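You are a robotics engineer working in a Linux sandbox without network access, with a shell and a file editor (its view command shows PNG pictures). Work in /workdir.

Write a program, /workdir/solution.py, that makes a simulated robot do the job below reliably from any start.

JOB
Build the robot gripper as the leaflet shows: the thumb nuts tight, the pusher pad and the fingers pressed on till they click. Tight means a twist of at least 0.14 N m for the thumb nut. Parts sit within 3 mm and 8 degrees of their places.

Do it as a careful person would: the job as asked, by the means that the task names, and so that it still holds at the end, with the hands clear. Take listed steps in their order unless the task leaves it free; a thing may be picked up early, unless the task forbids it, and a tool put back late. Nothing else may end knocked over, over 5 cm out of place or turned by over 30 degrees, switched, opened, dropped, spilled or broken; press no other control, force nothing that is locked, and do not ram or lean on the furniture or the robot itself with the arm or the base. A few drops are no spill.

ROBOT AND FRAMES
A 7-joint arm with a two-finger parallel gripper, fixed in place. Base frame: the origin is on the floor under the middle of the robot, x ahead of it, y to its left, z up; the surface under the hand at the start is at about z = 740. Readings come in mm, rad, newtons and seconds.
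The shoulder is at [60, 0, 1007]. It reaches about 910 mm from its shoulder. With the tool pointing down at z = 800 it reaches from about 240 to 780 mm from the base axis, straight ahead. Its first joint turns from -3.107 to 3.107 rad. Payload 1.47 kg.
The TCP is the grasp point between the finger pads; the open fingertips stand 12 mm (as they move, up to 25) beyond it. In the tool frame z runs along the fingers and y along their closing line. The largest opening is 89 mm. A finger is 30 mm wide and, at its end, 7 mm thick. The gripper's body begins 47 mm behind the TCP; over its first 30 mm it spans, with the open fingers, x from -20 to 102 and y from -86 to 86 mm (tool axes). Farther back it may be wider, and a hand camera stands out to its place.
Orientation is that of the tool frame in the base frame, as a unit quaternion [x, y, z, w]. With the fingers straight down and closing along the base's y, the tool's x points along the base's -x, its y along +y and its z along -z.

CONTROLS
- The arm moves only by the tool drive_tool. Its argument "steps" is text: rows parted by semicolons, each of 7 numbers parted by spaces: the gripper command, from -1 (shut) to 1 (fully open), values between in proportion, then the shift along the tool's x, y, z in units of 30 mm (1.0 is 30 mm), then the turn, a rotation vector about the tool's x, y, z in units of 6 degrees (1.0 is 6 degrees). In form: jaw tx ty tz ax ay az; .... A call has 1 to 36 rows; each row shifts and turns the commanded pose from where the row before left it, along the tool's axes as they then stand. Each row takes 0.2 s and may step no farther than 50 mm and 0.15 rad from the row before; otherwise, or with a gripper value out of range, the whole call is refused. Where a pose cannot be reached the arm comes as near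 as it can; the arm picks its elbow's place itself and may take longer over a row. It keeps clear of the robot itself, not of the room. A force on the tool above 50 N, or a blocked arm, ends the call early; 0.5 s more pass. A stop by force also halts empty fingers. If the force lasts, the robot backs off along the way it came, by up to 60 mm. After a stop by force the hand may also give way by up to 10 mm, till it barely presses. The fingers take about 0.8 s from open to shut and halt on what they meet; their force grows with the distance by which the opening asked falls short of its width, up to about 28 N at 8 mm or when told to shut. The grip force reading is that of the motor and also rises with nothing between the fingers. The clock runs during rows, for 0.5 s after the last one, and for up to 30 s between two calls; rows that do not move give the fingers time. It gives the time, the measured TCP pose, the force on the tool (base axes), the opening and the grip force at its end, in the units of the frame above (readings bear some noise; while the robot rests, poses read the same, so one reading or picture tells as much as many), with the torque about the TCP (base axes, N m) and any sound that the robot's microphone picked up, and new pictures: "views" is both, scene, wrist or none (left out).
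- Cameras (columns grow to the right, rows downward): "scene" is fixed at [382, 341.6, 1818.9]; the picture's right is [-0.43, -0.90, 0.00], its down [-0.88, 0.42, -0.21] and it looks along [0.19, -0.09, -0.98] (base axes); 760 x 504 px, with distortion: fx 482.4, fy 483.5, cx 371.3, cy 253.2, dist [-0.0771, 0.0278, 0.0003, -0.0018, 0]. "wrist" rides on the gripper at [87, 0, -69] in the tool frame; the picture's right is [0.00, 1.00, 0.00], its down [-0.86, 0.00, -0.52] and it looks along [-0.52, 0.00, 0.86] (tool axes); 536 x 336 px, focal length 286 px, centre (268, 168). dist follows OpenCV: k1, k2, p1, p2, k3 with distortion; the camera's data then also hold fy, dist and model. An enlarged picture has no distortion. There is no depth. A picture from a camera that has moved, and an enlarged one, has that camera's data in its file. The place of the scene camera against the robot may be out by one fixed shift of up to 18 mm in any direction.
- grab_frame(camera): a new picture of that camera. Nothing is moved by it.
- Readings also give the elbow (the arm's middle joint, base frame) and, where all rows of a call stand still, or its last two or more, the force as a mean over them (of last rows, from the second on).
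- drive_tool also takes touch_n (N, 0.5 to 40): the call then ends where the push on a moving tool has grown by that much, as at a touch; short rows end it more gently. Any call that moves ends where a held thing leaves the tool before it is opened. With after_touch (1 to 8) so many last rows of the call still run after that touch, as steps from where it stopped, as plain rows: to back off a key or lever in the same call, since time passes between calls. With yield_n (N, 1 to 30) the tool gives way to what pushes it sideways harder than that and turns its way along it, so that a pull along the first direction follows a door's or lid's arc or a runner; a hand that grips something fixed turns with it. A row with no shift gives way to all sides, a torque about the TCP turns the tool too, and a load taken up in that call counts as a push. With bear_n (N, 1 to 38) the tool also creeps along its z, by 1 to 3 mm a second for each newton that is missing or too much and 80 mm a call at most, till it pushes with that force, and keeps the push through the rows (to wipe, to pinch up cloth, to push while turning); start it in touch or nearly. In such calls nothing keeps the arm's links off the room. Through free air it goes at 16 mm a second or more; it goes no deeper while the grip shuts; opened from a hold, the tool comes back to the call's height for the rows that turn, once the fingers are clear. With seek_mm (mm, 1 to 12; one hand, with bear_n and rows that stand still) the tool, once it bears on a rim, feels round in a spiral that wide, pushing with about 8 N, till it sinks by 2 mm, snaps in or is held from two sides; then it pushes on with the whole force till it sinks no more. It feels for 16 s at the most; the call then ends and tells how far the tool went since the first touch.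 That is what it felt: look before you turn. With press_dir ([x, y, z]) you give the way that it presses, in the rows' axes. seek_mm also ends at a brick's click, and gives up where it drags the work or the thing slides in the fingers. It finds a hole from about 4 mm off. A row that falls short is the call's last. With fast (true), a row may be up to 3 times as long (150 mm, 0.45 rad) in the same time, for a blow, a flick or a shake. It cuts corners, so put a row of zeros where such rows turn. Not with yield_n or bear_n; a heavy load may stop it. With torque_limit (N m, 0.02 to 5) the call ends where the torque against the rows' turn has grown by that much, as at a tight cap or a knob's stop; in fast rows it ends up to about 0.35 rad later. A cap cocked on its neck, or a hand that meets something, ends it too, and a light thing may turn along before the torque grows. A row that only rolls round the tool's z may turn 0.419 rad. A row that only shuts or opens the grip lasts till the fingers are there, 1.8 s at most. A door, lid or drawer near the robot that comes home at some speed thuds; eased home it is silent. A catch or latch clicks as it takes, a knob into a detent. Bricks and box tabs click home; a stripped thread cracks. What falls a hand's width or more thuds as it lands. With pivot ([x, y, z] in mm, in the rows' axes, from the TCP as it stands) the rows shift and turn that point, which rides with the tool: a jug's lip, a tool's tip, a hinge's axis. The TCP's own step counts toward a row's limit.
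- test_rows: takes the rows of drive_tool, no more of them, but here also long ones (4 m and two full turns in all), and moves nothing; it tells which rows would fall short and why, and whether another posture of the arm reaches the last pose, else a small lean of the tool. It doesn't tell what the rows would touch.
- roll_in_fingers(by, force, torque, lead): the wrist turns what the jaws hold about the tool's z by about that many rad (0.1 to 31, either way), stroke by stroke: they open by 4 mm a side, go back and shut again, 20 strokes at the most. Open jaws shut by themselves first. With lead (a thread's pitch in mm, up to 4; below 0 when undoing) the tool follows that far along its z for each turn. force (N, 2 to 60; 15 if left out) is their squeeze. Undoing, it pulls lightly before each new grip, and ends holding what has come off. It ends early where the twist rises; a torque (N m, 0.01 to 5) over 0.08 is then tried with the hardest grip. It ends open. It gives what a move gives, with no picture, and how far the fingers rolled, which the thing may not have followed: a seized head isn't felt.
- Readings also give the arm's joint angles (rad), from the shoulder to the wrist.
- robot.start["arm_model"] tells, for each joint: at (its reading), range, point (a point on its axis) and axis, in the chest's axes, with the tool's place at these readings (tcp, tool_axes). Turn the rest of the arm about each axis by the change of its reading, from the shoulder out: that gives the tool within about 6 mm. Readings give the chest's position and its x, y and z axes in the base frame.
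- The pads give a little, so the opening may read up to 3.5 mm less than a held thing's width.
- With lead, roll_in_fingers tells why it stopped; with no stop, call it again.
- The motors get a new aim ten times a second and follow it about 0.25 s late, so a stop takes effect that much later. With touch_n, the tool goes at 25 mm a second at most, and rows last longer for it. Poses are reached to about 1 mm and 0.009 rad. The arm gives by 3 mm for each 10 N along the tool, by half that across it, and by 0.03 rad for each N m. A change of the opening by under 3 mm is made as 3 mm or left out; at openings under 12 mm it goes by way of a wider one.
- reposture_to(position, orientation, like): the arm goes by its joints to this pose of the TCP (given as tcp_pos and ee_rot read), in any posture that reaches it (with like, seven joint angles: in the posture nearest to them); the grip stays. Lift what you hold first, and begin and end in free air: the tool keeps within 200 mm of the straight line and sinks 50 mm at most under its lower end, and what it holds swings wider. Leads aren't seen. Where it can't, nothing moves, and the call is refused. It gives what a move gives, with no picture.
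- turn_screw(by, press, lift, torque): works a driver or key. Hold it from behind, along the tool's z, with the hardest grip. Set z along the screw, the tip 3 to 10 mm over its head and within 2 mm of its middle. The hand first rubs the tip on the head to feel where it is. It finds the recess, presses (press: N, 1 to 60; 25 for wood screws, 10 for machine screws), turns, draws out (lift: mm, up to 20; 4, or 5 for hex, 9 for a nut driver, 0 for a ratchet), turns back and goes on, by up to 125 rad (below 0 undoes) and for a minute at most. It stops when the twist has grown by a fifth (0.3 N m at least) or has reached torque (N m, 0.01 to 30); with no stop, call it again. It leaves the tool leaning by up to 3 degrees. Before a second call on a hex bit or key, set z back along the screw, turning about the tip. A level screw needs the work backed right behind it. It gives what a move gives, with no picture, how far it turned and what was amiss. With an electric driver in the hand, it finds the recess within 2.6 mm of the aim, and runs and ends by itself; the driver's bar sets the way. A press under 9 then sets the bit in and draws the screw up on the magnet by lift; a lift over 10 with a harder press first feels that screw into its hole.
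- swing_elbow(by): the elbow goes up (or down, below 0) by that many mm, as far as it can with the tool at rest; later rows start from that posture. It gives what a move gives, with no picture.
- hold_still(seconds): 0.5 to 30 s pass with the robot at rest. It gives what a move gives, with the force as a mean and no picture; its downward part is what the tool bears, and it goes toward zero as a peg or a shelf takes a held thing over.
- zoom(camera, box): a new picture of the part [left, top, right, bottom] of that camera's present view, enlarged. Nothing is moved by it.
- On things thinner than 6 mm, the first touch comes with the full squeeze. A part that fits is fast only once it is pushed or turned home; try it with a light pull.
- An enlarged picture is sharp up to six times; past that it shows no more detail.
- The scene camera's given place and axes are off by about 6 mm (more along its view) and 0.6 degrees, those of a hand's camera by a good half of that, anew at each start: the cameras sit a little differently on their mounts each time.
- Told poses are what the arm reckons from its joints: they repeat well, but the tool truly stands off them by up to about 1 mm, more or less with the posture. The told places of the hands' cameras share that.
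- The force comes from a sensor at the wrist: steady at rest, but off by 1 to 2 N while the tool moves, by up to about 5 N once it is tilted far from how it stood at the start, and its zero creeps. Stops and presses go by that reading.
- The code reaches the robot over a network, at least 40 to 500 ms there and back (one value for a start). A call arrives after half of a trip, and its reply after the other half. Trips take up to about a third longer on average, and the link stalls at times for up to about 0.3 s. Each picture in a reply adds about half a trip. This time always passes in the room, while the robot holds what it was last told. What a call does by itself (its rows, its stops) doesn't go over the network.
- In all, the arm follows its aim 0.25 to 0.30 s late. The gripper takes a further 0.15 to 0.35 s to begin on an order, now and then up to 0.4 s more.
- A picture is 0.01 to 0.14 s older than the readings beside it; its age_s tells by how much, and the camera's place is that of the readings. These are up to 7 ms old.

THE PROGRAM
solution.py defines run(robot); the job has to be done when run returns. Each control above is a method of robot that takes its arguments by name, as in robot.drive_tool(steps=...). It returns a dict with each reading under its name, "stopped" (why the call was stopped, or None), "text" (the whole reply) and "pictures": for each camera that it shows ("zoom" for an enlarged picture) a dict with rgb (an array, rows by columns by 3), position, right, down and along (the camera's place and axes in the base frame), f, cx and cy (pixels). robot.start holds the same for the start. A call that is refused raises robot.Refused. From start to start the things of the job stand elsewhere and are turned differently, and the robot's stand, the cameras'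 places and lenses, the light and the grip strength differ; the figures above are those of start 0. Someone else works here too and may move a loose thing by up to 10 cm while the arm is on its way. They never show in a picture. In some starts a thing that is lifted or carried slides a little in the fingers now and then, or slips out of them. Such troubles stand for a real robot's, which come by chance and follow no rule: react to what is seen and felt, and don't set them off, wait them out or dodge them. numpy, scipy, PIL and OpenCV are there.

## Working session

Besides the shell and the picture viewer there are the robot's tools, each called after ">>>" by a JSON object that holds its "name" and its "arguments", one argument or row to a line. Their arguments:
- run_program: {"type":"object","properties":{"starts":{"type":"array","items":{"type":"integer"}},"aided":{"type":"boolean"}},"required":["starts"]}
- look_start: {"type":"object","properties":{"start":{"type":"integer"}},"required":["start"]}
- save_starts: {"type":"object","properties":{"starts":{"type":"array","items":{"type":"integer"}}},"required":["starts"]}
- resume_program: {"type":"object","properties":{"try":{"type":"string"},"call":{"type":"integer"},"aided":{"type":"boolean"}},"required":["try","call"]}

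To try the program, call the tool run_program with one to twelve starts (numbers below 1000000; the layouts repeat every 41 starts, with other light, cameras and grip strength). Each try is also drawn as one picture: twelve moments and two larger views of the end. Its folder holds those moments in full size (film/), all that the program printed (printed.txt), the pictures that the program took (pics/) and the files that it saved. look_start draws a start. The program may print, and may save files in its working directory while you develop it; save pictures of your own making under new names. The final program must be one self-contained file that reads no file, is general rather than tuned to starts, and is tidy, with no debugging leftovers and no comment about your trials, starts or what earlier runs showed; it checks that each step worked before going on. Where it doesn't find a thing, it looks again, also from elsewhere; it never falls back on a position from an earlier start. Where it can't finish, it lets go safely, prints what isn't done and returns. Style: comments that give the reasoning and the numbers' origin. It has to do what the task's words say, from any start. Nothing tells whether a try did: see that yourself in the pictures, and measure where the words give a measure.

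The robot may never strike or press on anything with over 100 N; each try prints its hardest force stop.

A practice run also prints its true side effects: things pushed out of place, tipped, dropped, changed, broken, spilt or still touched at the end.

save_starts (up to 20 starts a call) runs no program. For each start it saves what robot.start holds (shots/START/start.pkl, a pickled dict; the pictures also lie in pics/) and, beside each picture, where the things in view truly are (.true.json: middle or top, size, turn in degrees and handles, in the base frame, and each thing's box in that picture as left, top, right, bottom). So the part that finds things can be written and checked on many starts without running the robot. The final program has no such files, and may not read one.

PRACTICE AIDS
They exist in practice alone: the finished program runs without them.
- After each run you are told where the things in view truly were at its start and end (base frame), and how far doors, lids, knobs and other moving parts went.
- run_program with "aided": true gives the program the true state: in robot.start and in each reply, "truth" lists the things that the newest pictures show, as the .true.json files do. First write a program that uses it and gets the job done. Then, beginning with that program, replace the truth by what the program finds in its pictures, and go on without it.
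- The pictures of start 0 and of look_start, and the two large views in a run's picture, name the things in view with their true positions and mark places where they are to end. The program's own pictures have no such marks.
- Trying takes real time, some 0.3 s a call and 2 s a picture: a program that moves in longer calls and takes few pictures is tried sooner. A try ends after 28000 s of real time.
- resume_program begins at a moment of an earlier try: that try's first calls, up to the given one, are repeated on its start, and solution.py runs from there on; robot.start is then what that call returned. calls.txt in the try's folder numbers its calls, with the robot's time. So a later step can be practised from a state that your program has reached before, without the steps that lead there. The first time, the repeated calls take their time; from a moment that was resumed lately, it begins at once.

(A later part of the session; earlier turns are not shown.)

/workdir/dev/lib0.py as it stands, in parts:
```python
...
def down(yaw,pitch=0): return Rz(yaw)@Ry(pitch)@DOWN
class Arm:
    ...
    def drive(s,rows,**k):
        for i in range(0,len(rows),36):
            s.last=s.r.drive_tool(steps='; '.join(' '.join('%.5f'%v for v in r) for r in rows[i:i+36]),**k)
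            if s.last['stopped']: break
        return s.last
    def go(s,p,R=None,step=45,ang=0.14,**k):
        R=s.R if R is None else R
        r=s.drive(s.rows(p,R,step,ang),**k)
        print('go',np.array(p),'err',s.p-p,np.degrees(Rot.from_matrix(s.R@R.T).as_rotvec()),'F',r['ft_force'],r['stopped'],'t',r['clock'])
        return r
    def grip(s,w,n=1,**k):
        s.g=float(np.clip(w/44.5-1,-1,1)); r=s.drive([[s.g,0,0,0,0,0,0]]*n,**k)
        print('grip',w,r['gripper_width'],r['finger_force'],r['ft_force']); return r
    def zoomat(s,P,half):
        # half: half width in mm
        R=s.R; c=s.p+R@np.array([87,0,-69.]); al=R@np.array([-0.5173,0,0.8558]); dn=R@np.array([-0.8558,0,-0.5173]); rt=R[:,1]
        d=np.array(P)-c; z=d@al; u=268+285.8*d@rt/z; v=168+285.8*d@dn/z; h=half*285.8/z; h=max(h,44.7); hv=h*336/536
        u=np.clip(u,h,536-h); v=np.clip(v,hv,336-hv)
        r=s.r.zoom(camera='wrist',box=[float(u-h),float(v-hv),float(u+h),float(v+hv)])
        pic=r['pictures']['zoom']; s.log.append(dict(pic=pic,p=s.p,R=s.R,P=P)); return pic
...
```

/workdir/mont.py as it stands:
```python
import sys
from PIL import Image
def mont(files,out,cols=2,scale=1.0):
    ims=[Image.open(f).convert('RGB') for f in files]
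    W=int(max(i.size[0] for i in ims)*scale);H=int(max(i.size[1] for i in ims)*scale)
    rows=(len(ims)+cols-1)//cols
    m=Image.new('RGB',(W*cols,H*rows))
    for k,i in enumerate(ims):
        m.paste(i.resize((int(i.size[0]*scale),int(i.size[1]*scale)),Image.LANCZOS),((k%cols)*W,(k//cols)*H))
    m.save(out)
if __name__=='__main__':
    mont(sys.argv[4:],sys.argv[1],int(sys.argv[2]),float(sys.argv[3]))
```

View /workdir/pics/a.png

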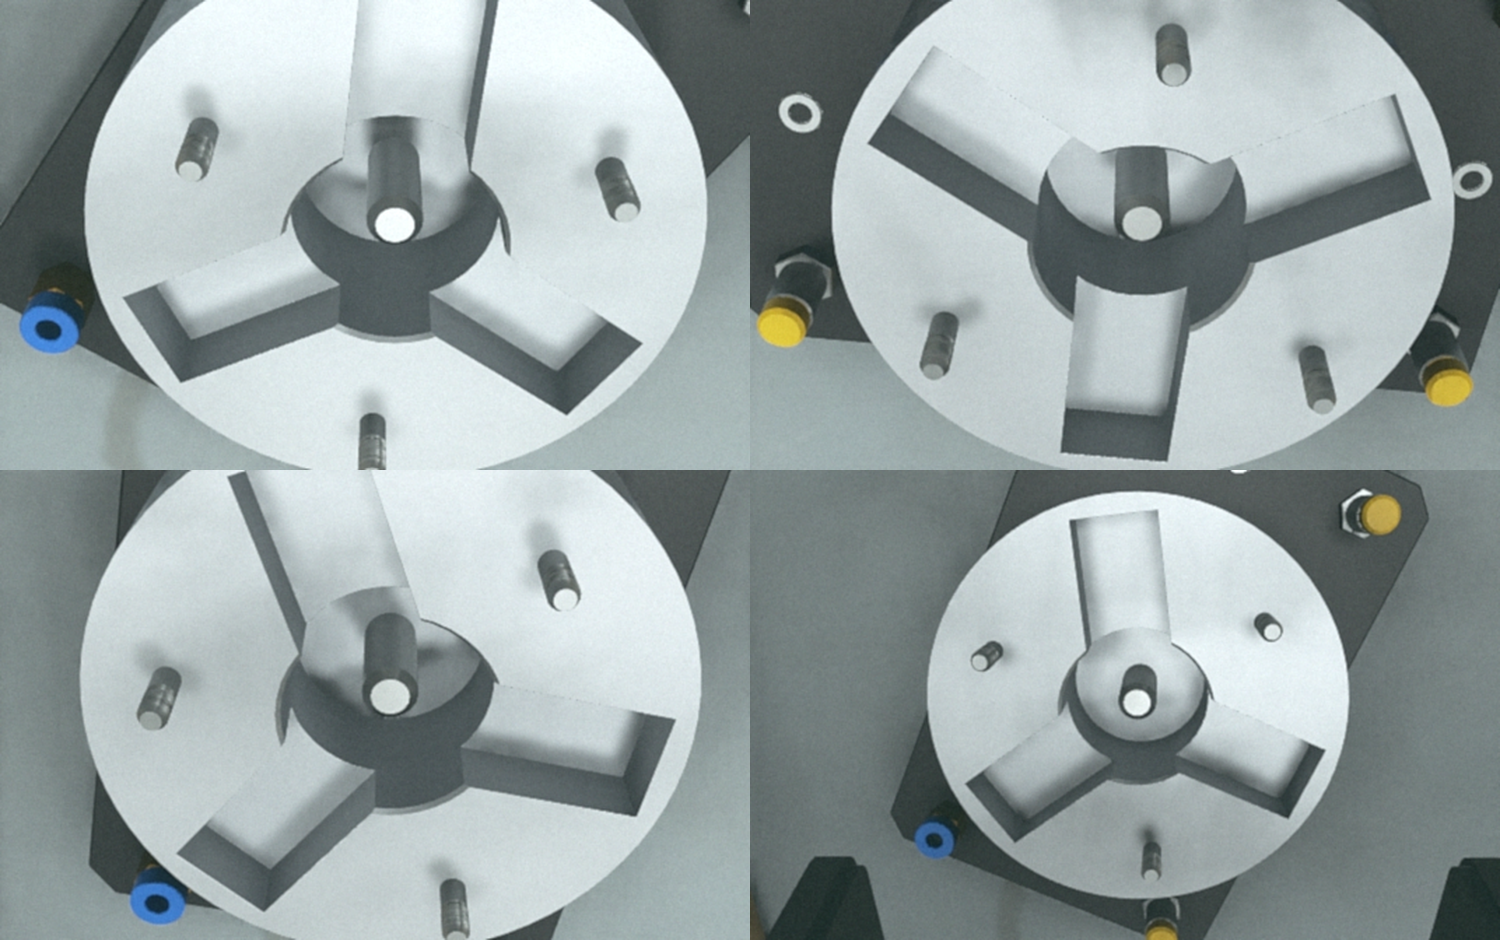

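```bash
cd /workdir; p=runs/003_start0/pics; python3 mont.py pics/a.png 3 1 $(ls $p/*zoom.png | tail -12)
python3 - <<'E'
import json,pickle,numpy as np
for s in range(20):
    t=json.load(open(f'/workdir/shots/{s}/pics/000_scene.true.json'))['things']
    d={}
    for x in t: d.setdefault(x['name'][-6:],[]).append(int(np.hypot(x['centre'][0]-60,x['centre'][1])))
    st=pickle.load(open(f'shots/{s}/start.pkl','rb'))
    print(s,{k:max(v) for k,v in d.items()},st['joint angles'])
E
```

```text
0 {'r body': 601, 'spring': 773, 'piston': 699, 'se jaw': 712, 'sleeve': 637, ' cover': 794, 'finger': 564, 'mb nut': 710} [-1.485, -0.977, 0.813, 2.065, 0.668, 1.81, 2.375]
1 {'r body': 512, 'spring': 671, 'piston': 601, 'se jaw': 642, 'sleeve': 542, ' cover': 708, 'finger': 481, 'mb nut': 606} [1.025, -0.445, -0.002, 2.367, 0.0, 1.218, -2.117]
2 {'r body': 561, 'spring': 672, 'piston': 613, 'se jaw': 698, 'sleeve': 560, ' cover': 739, 'finger': 510, 'mb nut': 616} [0.897, -0.12, 0.01, 1.929, 0.002, 1.333, -2.236]
3 {'r body': 431, 'spring': 670, 'piston': 591, 'se jaw': 565, 'sleeve': 570, ' cover': 665, 'finger': 501, 'mb nut': 641} [1.216, -0.459, -0.723, 2.217, -0.311, 1.293, -2.506]
4 {'r body': 495, 'spring': 653, 'piston': 577, 'se jaw': 568, 'sleeve': 624, ' cover': 660, 'finger': 554, 'mb nut': 697} [-0.859, -0.016, -0.002, 1.735, 0.0, 1.422, 2.281]
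5 {'r body': 514, 'spring': 682, 'piston': 603, 'se jaw': 545, 'sleeve': 659, ' cover': 658, 'finger': 593, 'mb nut': 728} [1.414, -0.705, -1.189, 1.972, -0.648, 1.496, -2.754]
6 {'r body': 576, 'spring': 662, 'piston': 595, 'se jaw': 647, 'sleeve': 659, ' cover': 707, 'finger': 609, 'mb nut': 716} [-0.777, -0.251, 0.382, 2.194, 0.101, 1.182, 2.698]
7 {'r body': 451, 'spring': 638, 'piston': 567, 'se jaw': 606, 'sleeve': 631, ' cover': 673, 'finger': 562, 'mb nut': 702} [1.203, -0.614, -0.588, 2.08, -0.325, 1.592, -2.445]
8 {'r body': 548, 'spring': 748, 'piston': 673, 'se jaw': 670, 'sleeve': 639, ' cover': 760, 'finger': 593, 'mb nut': 692} [1.449, -0.463, -0.962, 2.159, -0.393, 1.281, -2.487]
9 {'r body': 532, 'spring': 663, 'piston': 589, 'se jaw': 601, 'sleeve': 486, ' cover': 682, 'finger': 407, 'mb nut': 565} [1.133, -0.276, -0.552, 2.119, -0.15, 1.262, -2.498]
10 {'r body': 491, 'spring': 663, 'piston': 590, 'se jaw': 610, 'sleeve': 599, ' cover': 687, 'finger': 520, 'mb nut': 678} [-0.876, -0.028, -0.026, 1.967, 0.0, 1.203, 2.239]
11 {'r body': 423, 'spring': 615, 'piston': 537, 'se jaw': 527, 'sleeve': 635, ' cover': 618, 'finger': 591, 'mb nut': 684} [-0.593, 0.028, -0.063, 1.888, 0.003, 1.225, 2.484]
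12 {'r body': 514, 'spring': 726, 'piston': 646, 'se jaw': 596, 'sleeve': 652, ' cover': 707, 'finger': 594, 'mb nut': 714} [1.218, -0.37, -0.705, 2.217, -0.251, 1.223, -2.506]
13 {'r body': 460, 'spring': 603, 'piston': 538, 'se jaw': 602, 'sleeve': 530, ' cover': 654, 'finger': 477, 'mb nut': 590} [-0.789, -0.253, 0.379, 2.178, 0.101, 1.203, 2.684]
14 {'r body': 579, 'spring': 647, 'piston': 571, 'se jaw': 572, 'sleeve': 596, ' cover': 658, 'finger': 519, 'mb nut': 673} [-0.717, -0.257, 0.304, 2.114, 0.077, 1.272, 2.695]
15 {'r body': 395, 'spring': 537, 'piston': 485, 'se jaw': 598, 'sleeve': 533, ' cover': 618, 'finger': 498, 'mb nut': 576} [-0.771, -0.389, -0.024, 2.3, -0.009, 1.232, 2.351]
16 {'r body': 536, 'spring': 713, 'piston': 634, 'se jaw': 587, 'sleeve': 681, ' cover': 695, 'finger': 610, 'mb nut': 754} [1.061, -0.613, -0.513, 2.286, -0.288, 1.414, -2.464]
17 {'r body': 444, 'spring': 669, 'piston': 591, 'se jaw': 573, 'sleeve': 501, ' cover': 669, 'finger': 424, 'mb nut': 579} [0.583, 0.017, 0.045, 1.827, -0.002, 1.299, -2.515]
18 {'r body': 415, 'spring': 585, 'piston': 507, 'se jaw': 490, 'sleeve': 571, ' cover': 584, 'finger': 512, 'mb nut': 635} [1.356, -0.812, -0.752, 2.11, -0.524, 1.674, -2.416]
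19 {'r body': 458, 'spring': 704, 'piston': 629, 'se jaw': 642, 'sleeve': 509, ' cover': 724, 'finger': 439, 'mb nut': 581} [0.773, -0.215, -0.052, 1.946, -0.012, 1.408, -2.417]
```

View /workdir/pics/a.png

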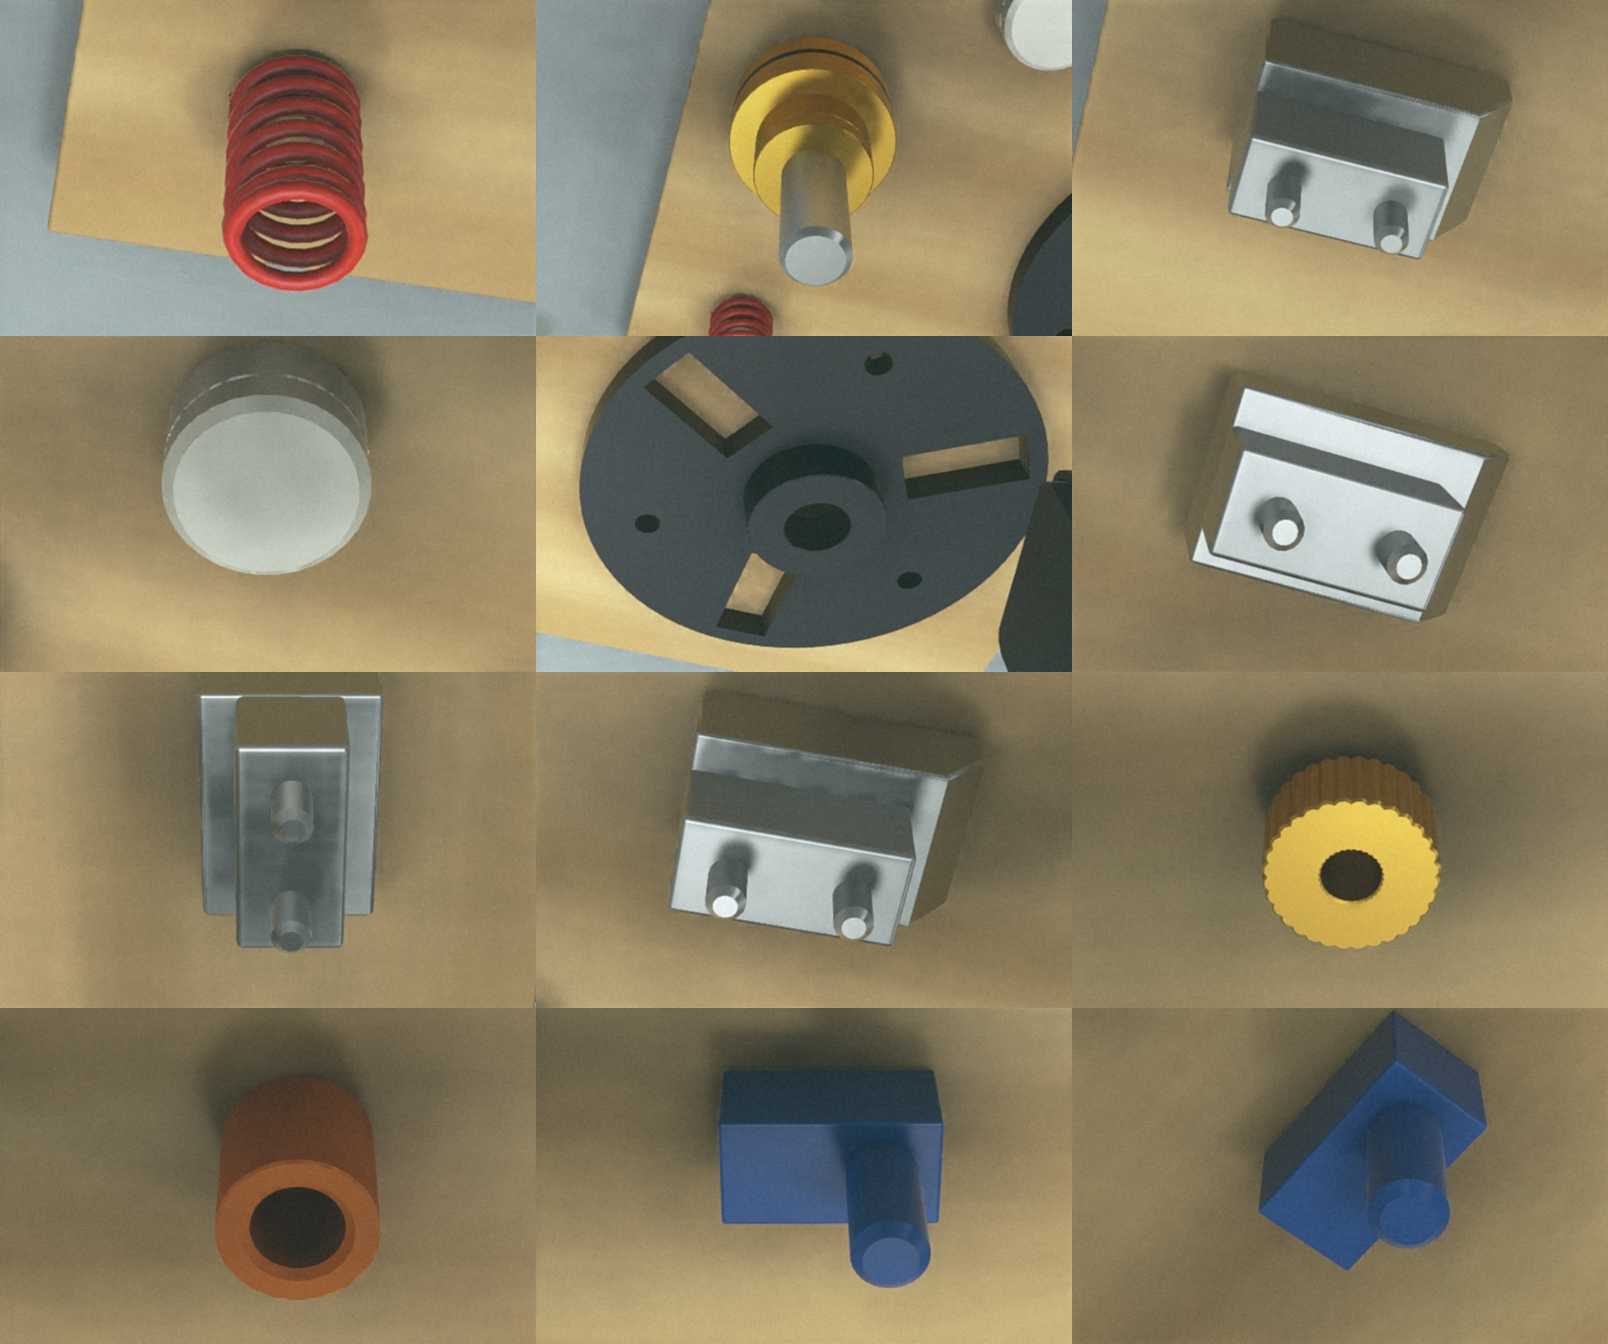

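```bash
cd /workdir; cat > dev/e2.py <<'E'
def run(robot):
    a=Arm(robot)
    def q(R): return Rot.from_matrix(R).as_quat().tolist()
    def show(t,r): print(t,r['clock'],r['tcp_pos'],r['ee_rot'],r.get('joint angles'),r['ft_force'],r['stopped'])
    r=robot.reposture_to(position=[520,0,1000],orientation=q(down(180)),like=[0,0,0,1.8,0,1.3,0]); a.last=r; print(r['text'])
    show('rep',r)
    show('hold',robot.hold_still(seconds=1))
    for d in ([0,0,0],[0,0,0],[.3,0,0],[.3,0,0],[.3,0,0],[1,0,0],[-1,0,0],[-1,0,0],[0,.5,0],[0,.5,0],[0,-.5,0],[0,0,.5],[0,0,.5],[0,0,-1],[20,0,0],[0,0,0],[-20,0,0],[0,0,0]):
        r=a.drive([[1,*(np.array(d)/30),0,0,0]]); show(str(d),r)
    print(robot.test_rows(steps='1 10 0 0 0 0 0; 1 0 0 5 0 0 0'))
    for w in (70,50,30,20,10,0,89):
        r=a.grip(w); print(r['clock'])
        a.log.append(dict(pic=robot.grab_frame(camera='wrist')['pictures']['wrist'],w=r['gripper_width']))
    # fingertip height against the opening
    a.go([450,0,800],down(180))
    for w in (89,70,50,40,30,20,10,0):
        a.grip(w)
        a.go([450,0,772],down(180))
        r=a.go([450,0,745],down(180),step=2,touch_n=3)
        if w==89: print(r['text'])
        r=robot.hold_still(seconds=.5); show('touch %s'%r['gripper_width'],r); a.last=r
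        a.go([450,0,775],down(180))
    a.grip(89)
    a.go([520,0,1000],down(180))
    r=robot.reposture_to(position=[620,150,1000],orientation=q(down(5,-15)),like=[0,0,0,1.8,0,1.3,-2.8]); a.last=r; show('rep',r)
    a.log.append(dict(pic=robot.grab_frame(camera='wrist')['pictures']['wrist']))
    for b in ([60,0,260,125],[170,0,370,125],[280,0,480,125],[60,100,260,225],[170,100,370,225],[280,100,480,225]):
        robot.zoom(camera='wrist',box=b)
    pickle.dump(a.log,open('log.pkl','wb'))
E
cat dev/lib0.py dev/e2.py > solution.py
python3 - <<'E'
import pickle,numpy as np,cv2
d=pickle.load(open('/workdir/shots/0/start.pkl','rb'))['pictures']['scene']
K=np.array([[d['f'],0,d['cx']],[0,d['fy'],d['cy']],[0,0,1]])
for px in ([266,170],[433,117]):
    x,y=cv2.undistortPoints(np.array([[px]],float),K,d['dist'])[0,0]
    r=d['right']*x+d['down']*y+d['along']; print(d['position']+r*(740-d['position'][2])/r[2])
E
```

```text
[878.9059945 382.2675557 740.       ]
[829.89848074 -40.43595785 740.        ]
```

>>> {"name": "run_program", "arguments": {
  "starts": [0]
}}

```text
start 0: the program ran to its end; ended at 110 s after 86 calls; force stops 0; side effects: none; picture: runs/004_start0/film.png
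truly, at the start (base frame, mm): gripper body middle [655.0, 87.0, 780.0], turned -36.0 degrees; red spring middle [754.0, 341.0, 777.0], turned -86.0 degrees; piston middle [674.0, 336.0, 796.0], turned -86.0 degrees; base jaw middle [558.0, 509.0, 779.0], turned -86.0 degrees; grip sleeve middle [635.0, -133.0, 770.0], turned -95.0 degrees; base jaw middle [563.0, 424.0, 779.0], turned -86.0 degrees; grip sleeve middle [628.0, -218.0, 770.0], turned -95.0 degrees; base jaw middle [569.0, 339.0, 779.0], turned -86.0 degrees; grip sleeve middle [621.0, -303.0, 770.0], turned -95.0 degrees; gripper cover middle [695.0, 478.0, 770.0], turned -86.0 degrees; gripper finger middle [555.0, -127.0, 778.0], turned -95.0 degrees; thumb nut middle [715.0, -140.0, 767.0], turned -95.0 degrees; gripper finger middle [548.0, -211.0, 778.0], turned -95.0 degrees; thumb nut middle [707.0, -225.0, 767.0], turned -95.0 degrees; gripper finger middle [541.0, -296.0, 778.0], turned -95.0 degrees; thumb nut middle [700.0, -309.0, 767.0], turned -95.0 degrees
truly, at the end (base frame, mm): gripper body middle [655.0, 87.0, 780.0], turned -36.0 degrees; red spring middle [754.0, 341.0, 777.0], turned -86.0 degrees; piston middle [674.0, 336.0, 796.0], turned -86.0 degrees; base jaw middle [558.0, 509.0, 779.0], turned -86.0 degrees; base jaw middle [563.0, 424.0, 779.0], turned -86.0 degrees; grip sleeve middle [628.0, -218.0, 770.0], turned -95.0 degrees; base jaw middle [569.0, 339.0, 779.0], turned -86.0 degrees; grip sleeve middle [621.0, -303.0, 770.0], turned -95.0 degrees; gripper cover middle [695.0, 478.0, 770.0], turned -86.0 degrees; thumb nut middle [715.0, -140.0, 767.0], turned -95.0 degrees; thumb nut middle [707.0, -225.0, 767.0], turned -95.0 degrees; gripper finger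 middle [541.0, -296.0, 778.0], turned -95.0 degrees; thumb nut middle [700.0, -309.0, 767.0], turned -95.0 degrees; pusher pad middle [624.0, 383.0, 768.0], turned -86.0 degrees; robot gripper leaflet middle [946.0, 180.0, 873.0], turned -95.0 degrees; gripper parts board middle [653.0, 430.0, 755.0], turned -86.0 degrees
.5] [0.   0.23 0.23] F [-0.1, 0.1, -0.1] None t 72.6
go [450   0 745] err [ 0.4 -0.1 20.1] [0.   0.23 0.23] F [0.2, 0.1, 0.3] stopped in row 5: the force on the tool changed by as much as was asked; the commanded pose now lies on the row's line, as far along as the tool got t 74.5
touch 30.1 75.8 [450.4, -0.0, 765.1] [1.0, 0.002, -0.002, 0.0] [-0.065, 0.159, 0.061, 2.539, -0.023, 0.449, 0.014] [0.1, 0.0, 0.2] None
go [450   0 775] err [-0.2 -0.1 -0.2] [ 0.23 -0.46 -0.34] F [-0.2, 0.2, 0.0] None t 77.0
grip 20 20.1 0.1 [-0.3, 0.2, 0.0]
go [450   0 772] err [-0.4  0.2  0.1] [0.   0.34 0.23] F [0.0, 0.0, 0.0] None t 79.7
go [450   0 745] err [ 0.   0.  20.4] [0.   0.34 0.23] F [0.2, 0.1, 0.3] stopped in row 5: the force on the tool changed by as much as was asked; the commanded pose now lies on the row's line, as far along as the tool got t 81.6
touch 20.1 82.9 [450.0, 0.0, 765.4] [1.0, 0.002, -0.003, 0.0] [-0.065, 0.157, 0.061, 2.539, -0.023, 0.45, 0.012] [0.0, 0.0, 0.4] None
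go [450   0 775] err [-0.3 -0.1 -0.2] [-0.23 -0.23 -0.34] F [-0.2, -0.1, -0.2] None t 84.0
grip 10 9.9 0.1 [-0.1, 0.0, 0.0]
go [450   0 772] err [-0.2 -0.1  0.9] [0.   0.34 0.23] F [-0.1, 0.0, 0.3] None t 86.5
go [450   0 745] err [-0.2 -0.  20.4] [0.   0.34 0.23] F [-0.3, 0.1, 0.5] stopped in row 5: the force on the tool changed by as much as was asked; the commanded pose now lies on the row's line, as far along as the tool got t 88.5
touch 9.9 89.8 [450.0, -0.0, 765.4] [1.0, 0.002, -0.002, 0.0] [-0.063, 0.157, 0.061, 2.539, -0.023, 0.45, 0.012] [-0.2, 0.1, 0.1] None
go [450   0 775] err [ 0.   0.5 -0.5] [ 0.11 -0.34 -0.11] F [0.3, 0.5, -0.5] None t 90.8
grip 0 0.0 23.0 [0.0, 0.3, -0.2]
go [450   0 772] err [ 0.3 -1.2  0.5] [ 0.11 -0.23 -0.11] F [-0.1, 0.0, 0.0] None t 93.5
go [450   0 745] err [ 0.9  0.3 19.4] [ 0.11 -0.23 -0.11] F [-0.1, -0.5, 0.6] stopped in row 6: the force on the tool changed by as much as was asked; the commanded pose now lies on the row's line, as far along as the tool got t 95.6
touch 0.0 96.9 [450.8, 0.3, 764.4] [1.0, -0.001, 0.002, -0.001] [-0.065, 0.159, 0.061, 2.545, -0.017, 0.435, 0.014] [0.0, -0.1, 0.4] None
go [450   0 775] err [-1.  -0.6 -0.3] [-0.11  0.34 -0.11] F [-0.2, 0.0, 0.4] None t 98.0
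grip 89 88.7 0.1 [0.0, 0.1, -0.2]
go [ 520    0 1000] err [-0.1 -0.3 -0.4] [-0.11  0.11 -0.11] F [-0.1, 0.1, -0.3] None t 102.1
rep 106.3 [620.0, 150.3, 999.6] [-0.044, 0.991, 0.005, 0.129] [0.028, 0.169, 0.269, 1.826, -0.124, 0.901, -2.88] [-0.1, 0.1, -0.2] None
```

```bash
cd /workdir; grep -v '^go' runs/004_start0/printed.txt | cut -c1-600 | grep -v chest | head -75; grep '^touch' runs/004_start0/printed.txt | cut -c1-50;  p=runs/004_start0/pics; python3 mont.py pics/a.png 3 1 $(ls $p/*zoom.png); python3 mont.py pics/b.png 4 0.7 $(ls $p/*wrist.png | tail -8)
```

```text
clock: 3.5
tcp_pos: [519.5, -0.0, 1000.2]
ee_rot: [1.0, 0.002, 0.001, -0.001]
ft_force: [0.1, -0.4, 0.0]
ft_torque: [0.06, 0.0, 0.01]
gripper_width: 88.7
finger_force: 0.1
joint angles: [-0.073, -0.054, 0.072, 2.005, 0.005, 1.189, -0.009]
elbow: [96.0, 0.8, 1302.0]
rep 3.5 [519.5, -0.0, 1000.2] [1.0, 0.002, 0.001, -0.001] [-0.073, -0.054, 0.072, 2.005, 0.005, 1.189, -0.009] [0.1, -0.4, 0.0] None
hold 5.4 [520.4, -0.3, 1000.4] [1.0, 0.001, 0.001, -0.001] [-0.073, -0.052, 0.07, 2.004, 0.007, 1.189, -0.007] [-0.2, 0.0, -0.1] None
[0, 0, 0] 6.4 [520.4, -0.3, 1000.3] [1.0, 0.001, 0.001, -0.001] [-0.075, -0.052, 0.07, 2.004, 0.007, 1.189, -0.007] [-0.2, 0.2, 0.1] None
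[0, 0, 0] 7.5 [520.4, -0.3, 1000.3] [1.0, 0.001, 0.001, -0.001] [-0.073, -0.052, 0.07, 2.004, 0.007, 1.189, -0.007] [-0.2, 0.2, 0.0] None
[0.3, 0, 0] 8.6 [520.4, -0.3, 1000.3] [1.0, 0.001, 0.001, -0.001] [-0.073, -0.052, 0.07, 2.004, 0.007, 1.189, -0.007] [-0.3, 0.0, 0.0] None
[0.3, 0, 0] 9.6 [520.4, -0.3, 1000.3] [1.0, 0.001, 0.001, -0.001] [-0.073, -0.052, 0.07, 2.004, 0.007, 1.189, -0.007] [-0.2, 0.1, 0.0] None
[0.3, 0, 0] 10.6 [520.4, -0.3, 1000.3] [1.0, 0.001, 0.001, -0.001] [-0.073, -0.052, 0.07, 2.004, 0.007, 1.189, -0.007] [-0.1, 0.2, 0.0] None
[1, 0, 0] 11.7 [521.6, 0.0, 1000.0] [1.0, 0.001, 0.001, -0.001] [-0.073, -0.047, 0.072, 1.998, 0.005, 1.189, -0.005] [-0.3, -0.1, 0.2] None
[-1, 0, 0] 12.7 [521.5, -0.1, 1000.1] [1.0, 0.001, 0.001, -0.001] [-0.073, -0.047, 0.072, 1.998, 0.005, 1.189, -0.005] [-0.2, -0.1, 0.1] None
[-1, 0, 0] 13.7 [520.3, -0.4, 1000.2] [1.0, 0.001, 0.001, -0.001] [-0.075, -0.052, 0.07, 2.004, 0.007, 1.189, -0.007] [-0.3, 0.0, -0.1] None
[0, 0.5, 0] 14.8 [520.4, -0.3, 1000.2] [1.0, 0.001, 0.001, -0.001] [-0.073, -0.052, 0.07, 2.004, 0.007, 1.189, -0.007] [-0.4, 0.0, -0.1] None
[0, 0.5, 0] 15.8 [519.8, -1.4, 1000.2] [1.0, 0.001, 0.001, -0.001] [-0.075, -0.054, 0.07, 2.005, 0.007, 1.189, -0.009] [-0.3, 0.2, 0.0] None
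[0, -0.5, 0] 16.9 [520.2, -0.5, 1000.3] [1.0, 0.001, 0.001, -0.001] [-0.073, -0.052, 0.07, 2.004, 0.007, 1.189, -0.007] [-0.5, 0.1, -0.2] None
[0, 0, 0.5] 17.9 [520.3, -0.4, 999.2] [1.0, 0.001, 0.001, -0.001] [-0.073, -0.052, 0.07, 2.005, 0.007, 1.185, -0.007] [-0.2, 0.1, -0.1] None
[0, 0, 0.5] 18.9 [520.3, -0.5, 999.2] [1.0, 0.001, 0.001, -0.001] [-0.073, -0.052, 0.07, 2.005, 0.007, 1.185, -0.007] [-0.2, 0.1, -0.1] None
[0, 0, -1] 20.0 [520.3, -0.6, 1000.2] [1.0, 0.001, 0.001, -0.001] [-0.073, -0.052, 0.07, 2.004, 0.007, 1.189, -0.007] [-0.3, 0.1, -0.1] None
[20, 0, 0] 21.0 [540.0, -0.6, 999.9] [1.0, 0.001, 0.0, -0.001] [-0.073, 0.014, 0.072, 1.929, 0.002, 1.197, -0.003] [0.2, 0.1, 0.3] None
[0, 0, 0] 22.1 [539.6, -0.6, 999.5] [1.0, 0.001, 0.001, -0.001] [-0.073, 0.012, 0.072, 1.932, 0.002, 1.196, -0.003] [0.0, 0.0, 0.1] None
[-20, 0, 0] 23.2 [520.1, -0.6, 1000.0] [1.0, 0.001, 0.001, -0.001] [-0.073, -0.054, 0.07, 2.007, 0.007, 1.187, -0.007] [-0.8, -0.3, 0.0] None
[0, 0, 0] 24.3 [520.1, -0.6, 999.9] [1.0, 0.001, 0.001, -0.001] [-0.073, -0.052, 0.07, 2.005, 0.007, 1.187, -0.007] [-0.1, -0.3, -0.1] None
{'stopped': None, 'text': 'would fall short: row 1, 2 (row 1: the arm is stretched; short by 81.0 mm and 0.0 rad; no clear posture reaches the last pose from here; it does with the tool turned by [0.0, -0.524, 0.0] rad about the base axes)', 'would fall short': 'row 1, 2 (row 1: the arm is stretched; short by 81.0 mm and 0.0 rad; no clear posture reaches the last pose from here; it does with the tool turned by [0.0, -0.524, 0.0] rad about the base axes)', 'pictures': {}}
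grip 70 70.1 0.0 [-0.1, -0.3, -0.1]
26.2
grip 50 49.9 0.1 [-0.1, -0.3, 0.0]
28.0
grip 30 30.1 0.0 [0.0, -0.3, 0.0]
29.9
grip 20 20.1 0.1 [0.0, -0.2, 0.0]
31.9
grip 10 9.9 0.2 [0.0, -0.3, 0.0]
33.8
grip 0 0.0 23.0 [0.0, -0.3, 0.0]
35.7
grip 89 88.7 0.1 [0.0, -0.2, 0.1]
38.2
grip 89 88.7 0.1 [-0.3, -0.2, 0.1]
clock: 46.1
tcp_pos: [450.5, 0.3, 752.5]
ee_rot: [1.0, -0.003, 0.0, 0.0]
ft_force: [-0.2, 0.2, 0.4]
ft_torque: [0.03, -0.03, 0.02]
gripper_width: 88.7
finger_force: 0.6
joint angles: [-0.061, 0.197, 0.058, 2.541, -0.031, 0.403, 0.03]
elbow: [168.9, -4.1, 1284.0]
joints allow a turn about the tool's z of: [3.84, -3.84]
stopped in row 13: the force on the tool changed by as much as was asked; the commanded pose now lies on the row's line, as far along as the tool got
touch 88.7 47.4 [450.5, 0.3, 752.5] [1.0, -0.003, 0.0, 0.0] [-0.063, 0.197, 0.058, 2.541, -0.03, 0.403, 0.03] [-0.1, 0.0, 0.0] None
grip 70 70.1 0.0 [-0.1, -0.2, -0.2]
touch 70.1 55.0 [450.6, 0.1, 759.0] [1.0, -0.003, -0.002, 0.0] [-0.063, 0.178, 0.061, 2.539, -0.026, 0.428, 0.026] [-0.2, -0.1, 0.3] None
grip 50 49.9 0.1 [-0.2, -0.2, -0.1]
touch 49.9 62.3 [449.9, -0.1, 762.9] [1.0, 0.002, -0.002, 0.0] [-0.065, 0.164, 0.061, 2.541, -0.024, 0.442, 0.014] [-0.3, -0.1, 0.0] None
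grip 40 40.0 0.1 [-0.1, 0.0, 0.0]
touch 40.0 69.0 [450.6, -0.0, 764.3] [1.0, 0.002, -0.002, 0.0] [-0.065, 0.161, 0.061, 2.539, -0.024, 0.445, 0.014] [0.1, -0.3, 0.2] None
grip 30 30.1 0.1 [-0.1, 0.0, -0.1]
touch 30.1 75.8 [450.4, -0.0, 765.1] [1.0, 0.002, -0.002, 0.0] [-0.065, 0.159, 0.061, 2.539, -0.023, 0.449, 0.014] [0.1, 0.0, 0.2] None
grip 20 20.1 0.1 [-0.3, 0.2, 0.0]
touch 20.1 82.9 [450.0, 0.0, 765.4] [1.0, 0.002, -0.003, 0.0] [-0.065, 0.157, 0.061, 2.539, -0.023, 0.45, 0.012] [0.0, 0.0, 0.4] None
grip 10 9.9 0.1 [-0.1, 0.0, 0.0]
touch 9.9 89.8 [450.0, -0.0, 765.4] [1.0, 0.002, -0.002, 0.0] [-0.063, 0.157, 0.061, 2.539, -0.023, 0.45, 0.012] [-0.2, 0.1, 0.1] None
grip 0 0.0 23.0 [0.0, 0.3, -0.2]
touch 0.0 96.9 [450.8, 0.3, 764.4] [1.0, -0.001, 0.002, -0.001] [-0.065, 0.159, 0.061, 2.545, -0.017, 0.435, 0.014] [0.0, -0.1, 0.4] None
grip 89 88.7 0.1 [0.0, 0.1, -0.2]
rep 106.3 [620.0, 150.3, 999.6] [-0.044, 0.991, 0.005, 0.129] [0.028, 0.169, 0.269, 1.826, -0.124, 0.901, -2.88] [-0.1, 0.1, -0.2] None
touch 88.7 47.4 [450.5, 0.3, 752.5] [1.0, -0.003, 
touch 70.1 55.0 [450.6, 0.1, 759.0] [1.0, -0.003, 
touch 49.9 62.3 [449.9, -0.1, 762.9] [1.0, 0.002, 
touch 40.0 69.0 [450.6, -0.0, 764.3] [1.0, 0.002, 
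touch 30.1 75.8 [450.4, -0.0, 765.1] [1.0, 0.002, 
touch 20.1 82.9 [450.0, 0.0, 765.4] [1.0, 0.002, -
touch 9.9 89.8 [450.0, -0.0, 765.4] [1.0, 0.002, -
touch 0.0 96.9 [450.8, 0.3, 764.4] [1.0, -0.001, 0
```

View /workdir/pics/a.png

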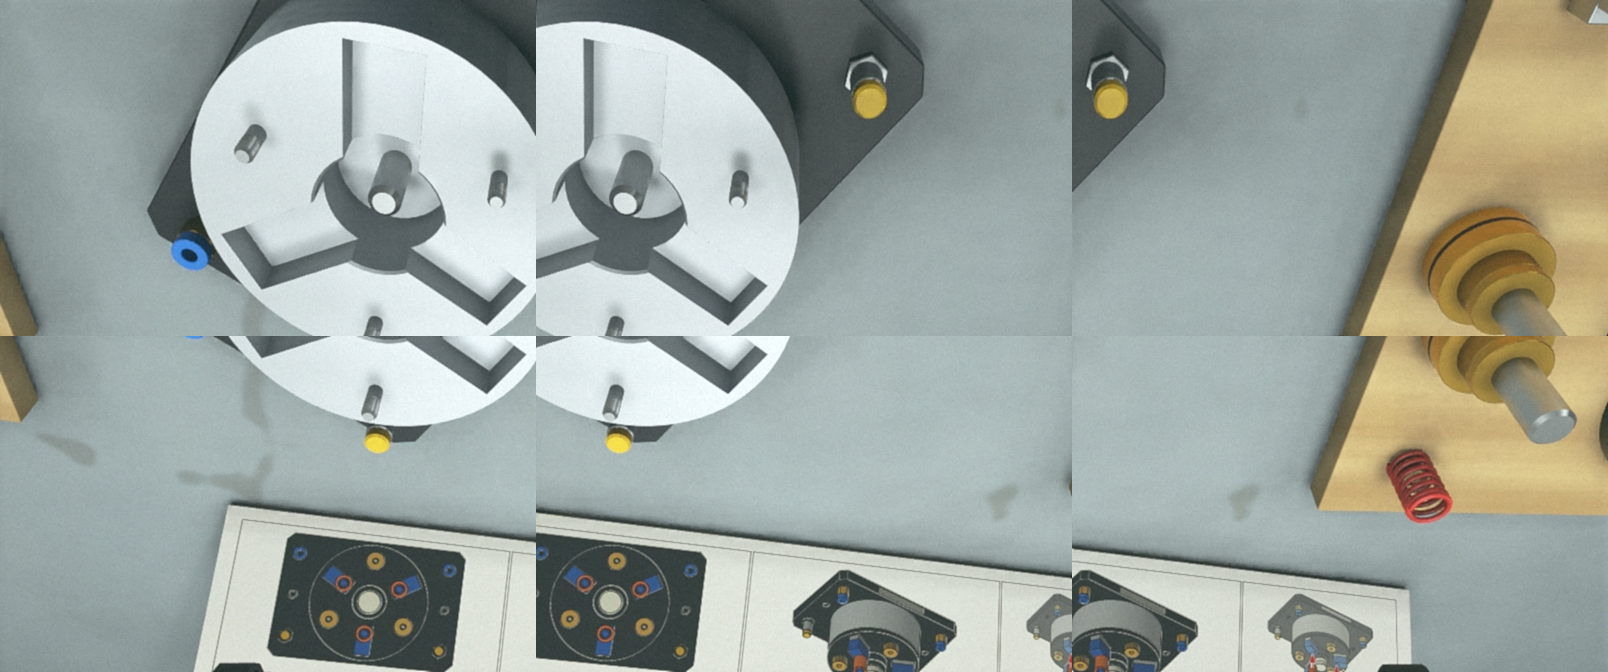

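View /workdir/pics/b.png

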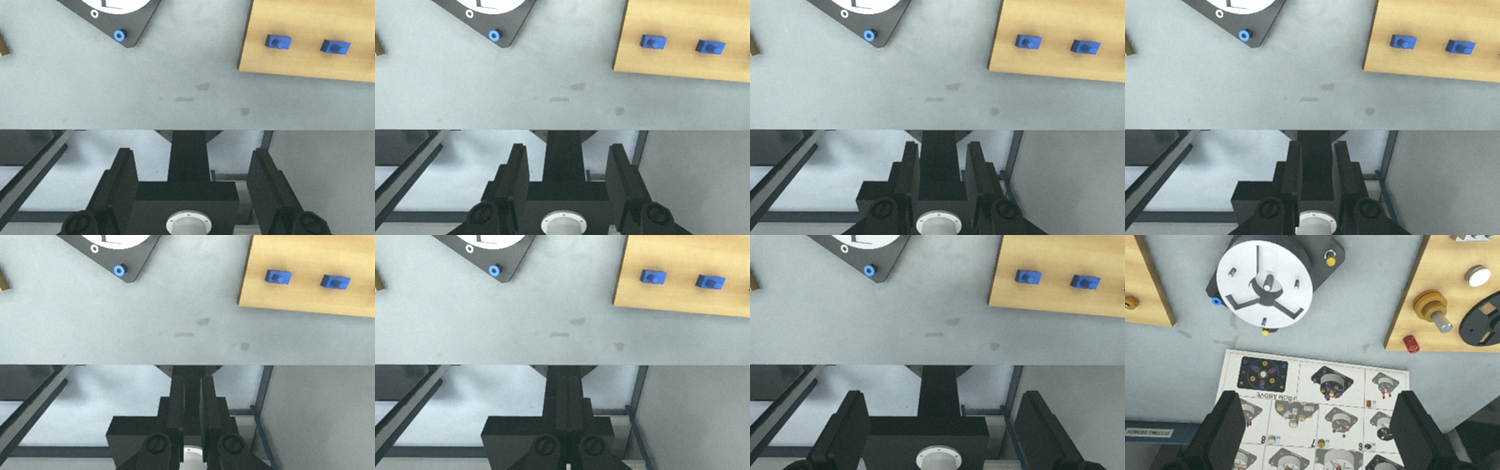

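```bash
cd /workdir; cat > dev/e3.py <<'E'
def run(robot):
    a=Arm(robot)
    def q(R): return Rot.from_matrix(R).as_quat().tolist()
    def rlook(P,yaw,dist,pitch,j7):
        R=down(yaw,pitch); c=np.array(P)-dist*(R@np.array([-0.5173,0,0.8558]))
        a.last=robot.reposture_to(position=(c-R@np.array([87,0,-69.])).tolist(),orientation=q(R),like=[0,0,0,1.8,0,1.0,j7]); print(a.p,a.last['joint angles'])
    mid=np.array([946,180,873.]); u=np.array([-0.115,-0.993,0]); v=np.array([.56,-0.065,.826])
    L=lambda x,y: mid+u*x+v*y
    rlook(L(150,40),-25,270,-22,2.8)
    a.zoomat(L(150,75),30); a.zoomat(L(185,105),20); a.zoomat(L(150,0),50); a.zoomat(L(140,-95),50)
    a.zoomat(L(55,70),55); a.zoomat(L(55,-10),55)
    a.go([500,200,1000],down(-25))
    rlook([563,424,779],4,260,-40,-2.8); a.zoomat([563,424,779],30); a.zoomat([674,336,796],60)
    pickle.dump(a.log,open('log.pkl','wb'))
E
cat dev/lib0.py dev/e3.py > solution.py
```

```text
(no output)
```

>>> {"name": "run_program", "arguments": {
  "starts": [0]
}}

```text
start 0: the program crashed; ended at 0 s after 1 calls; force stops 0; side effects: none; picture: runs/005_start0/film.png
truly, at the start (base frame, mm): gripper body middle [655.0, 87.0, 780.0], turned -36.0 degrees; red spring middle [754.0, 341.0, 777.0], turned -86.0 degrees; piston middle [674.0, 336.0, 796.0], turned -86.0 degrees; base jaw middle [558.0, 509.0, 779.0], turned -86.0 degrees; grip sleeve middle [635.0, -133.0, 770.0], turned -95.0 degrees; base jaw middle [563.0, 424.0, 779.0], turned -86.0 degrees; grip sleeve middle [628.0, -218.0, 770.0], turned -95.0 degrees; base jaw middle [569.0, 339.0, 779.0], turned -86.0 degrees; grip sleeve middle [621.0, -303.0, 770.0], turned -95.0 degrees; gripper cover middle [695.0, 478.0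, 770.0], turned -86.0 degrees; gripper finger middle [555.0, -127.0, 778.0], turned -95.0 degrees; thumb nut middle [715.0, -140.0, 767.0], turned -95.0 degrees; gripper finger middle [548.0, -211.0, 778.0], turned -95.0 degrees; thumb nut middle [707.0, -225.0, 767.0], turned -95.0 degrees; gripper finger middle [541.0, -296.0, 778.0], turned -95.0 degrees; thumb nut middle [700.0, -309.0, 767.0], turned -95.0 degrees
truly, at the end (base frame, mm): gripper body middle [655.0, 87.0, 780.0], turned -36.0 degrees; red spring middle [754.0, 341.0, 777.0], turned -86.0 degrees; piston middle [674.0, 336.0, 796.0], turned -86.0 degrees; base jaw middle [558.0, 509.0, 779.0], turned -86.0 degrees; grip sleeve middle [635.0, -133.0, 770.0], turned -95.0 degrees; base jaw middle [563.0, 424.0, 779.0], turned -86.0 degrees; grip sleeve middle [628.0, -218.0, 770.0], turned -95.0 degrees; base jaw middle [569.0, 339.0, 779.0], turned -86.0 degrees; grip sleeve middle [621.0, -303.0, 770.0], turned -95.0 degrees; gripper cover middle [695.0, 478.0, 770.0], turned -86.0 degrees; gripper finger middle [555.0, -127.0, 778.0], turned -95.0 degrees; thumb nut middle [715.0, -140.0, 767.0], turned -95.0 degrees; gripper finger middle [548.0, -211.0, 778.0], turned -95.0 degrees; thumb nut middle [707.0, -225.0, 767.0], turned -95.0 degrees; gripper finger middle [541.0, -296.0, 778.0], turned -95.0 degrees; thumb nut middle [700.0, -309.0, 767.0], turned -95.0 degrees
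Traceback (most recent call last):
  File "solution.py", line 56, in run
    rlook(L(150,40),-25,270,-22,2.8)
    ~~~~~^^^^^^^^^^^^^^^^^^^^^^^^^^^
  File "solution.py", line 53, in rlook
    a.last=robot.reposture_to(position=(c-R@np.array([87,0,-69.])).tolist(),orientation=q(R),like=[0,0,0,1.8,0,1.0,j7]); print(a.p,a.last['joint angles'])
           ~~~~~~~~~~~~~~~~~~^^^^^^^^^^^^^^^^^^^^^^^^^^^^^^^^^^^^^^^^^^^^^^^^^^^^^^^^^^^^^^^^^^^^^^^^^^^^^^^^^^^^^^^^^^
Refused: it found no way there; nothing moved
```

```bash
cd /workdir; p=$(ls -d runs/* | tail -1)/pics; python3 mont.py pics/a.png 3 1 $(ls $p/*zoom.png)
```

```text
ls: cannot access 'runs/005_start0/pics/*zoom.png': No such file or directory
Traceback (most recent call last):
  File "/workdir/mont.py", line 12, in <module>
    mont(sys.argv[4:],sys.argv[1],int(sys.argv[2]),float(sys.argv[3]))
    ~~~~^^^^^^^^^^^^^^^^^^^^^^^^^^^^^^^^^^^^^^^^^^^^^^^^^^^^^^^^^^^^^^
  File "/workdir/mont.py", line 5, in mont
    W=int(max(i.size[0] for i in ims)*scale);H=int(max(i.size[1] for i in ims)*scale)
          ~~~^^^^^^^^^^^^^^^^^^^^^^^^
ValueError: max() iterable argument is empty
```

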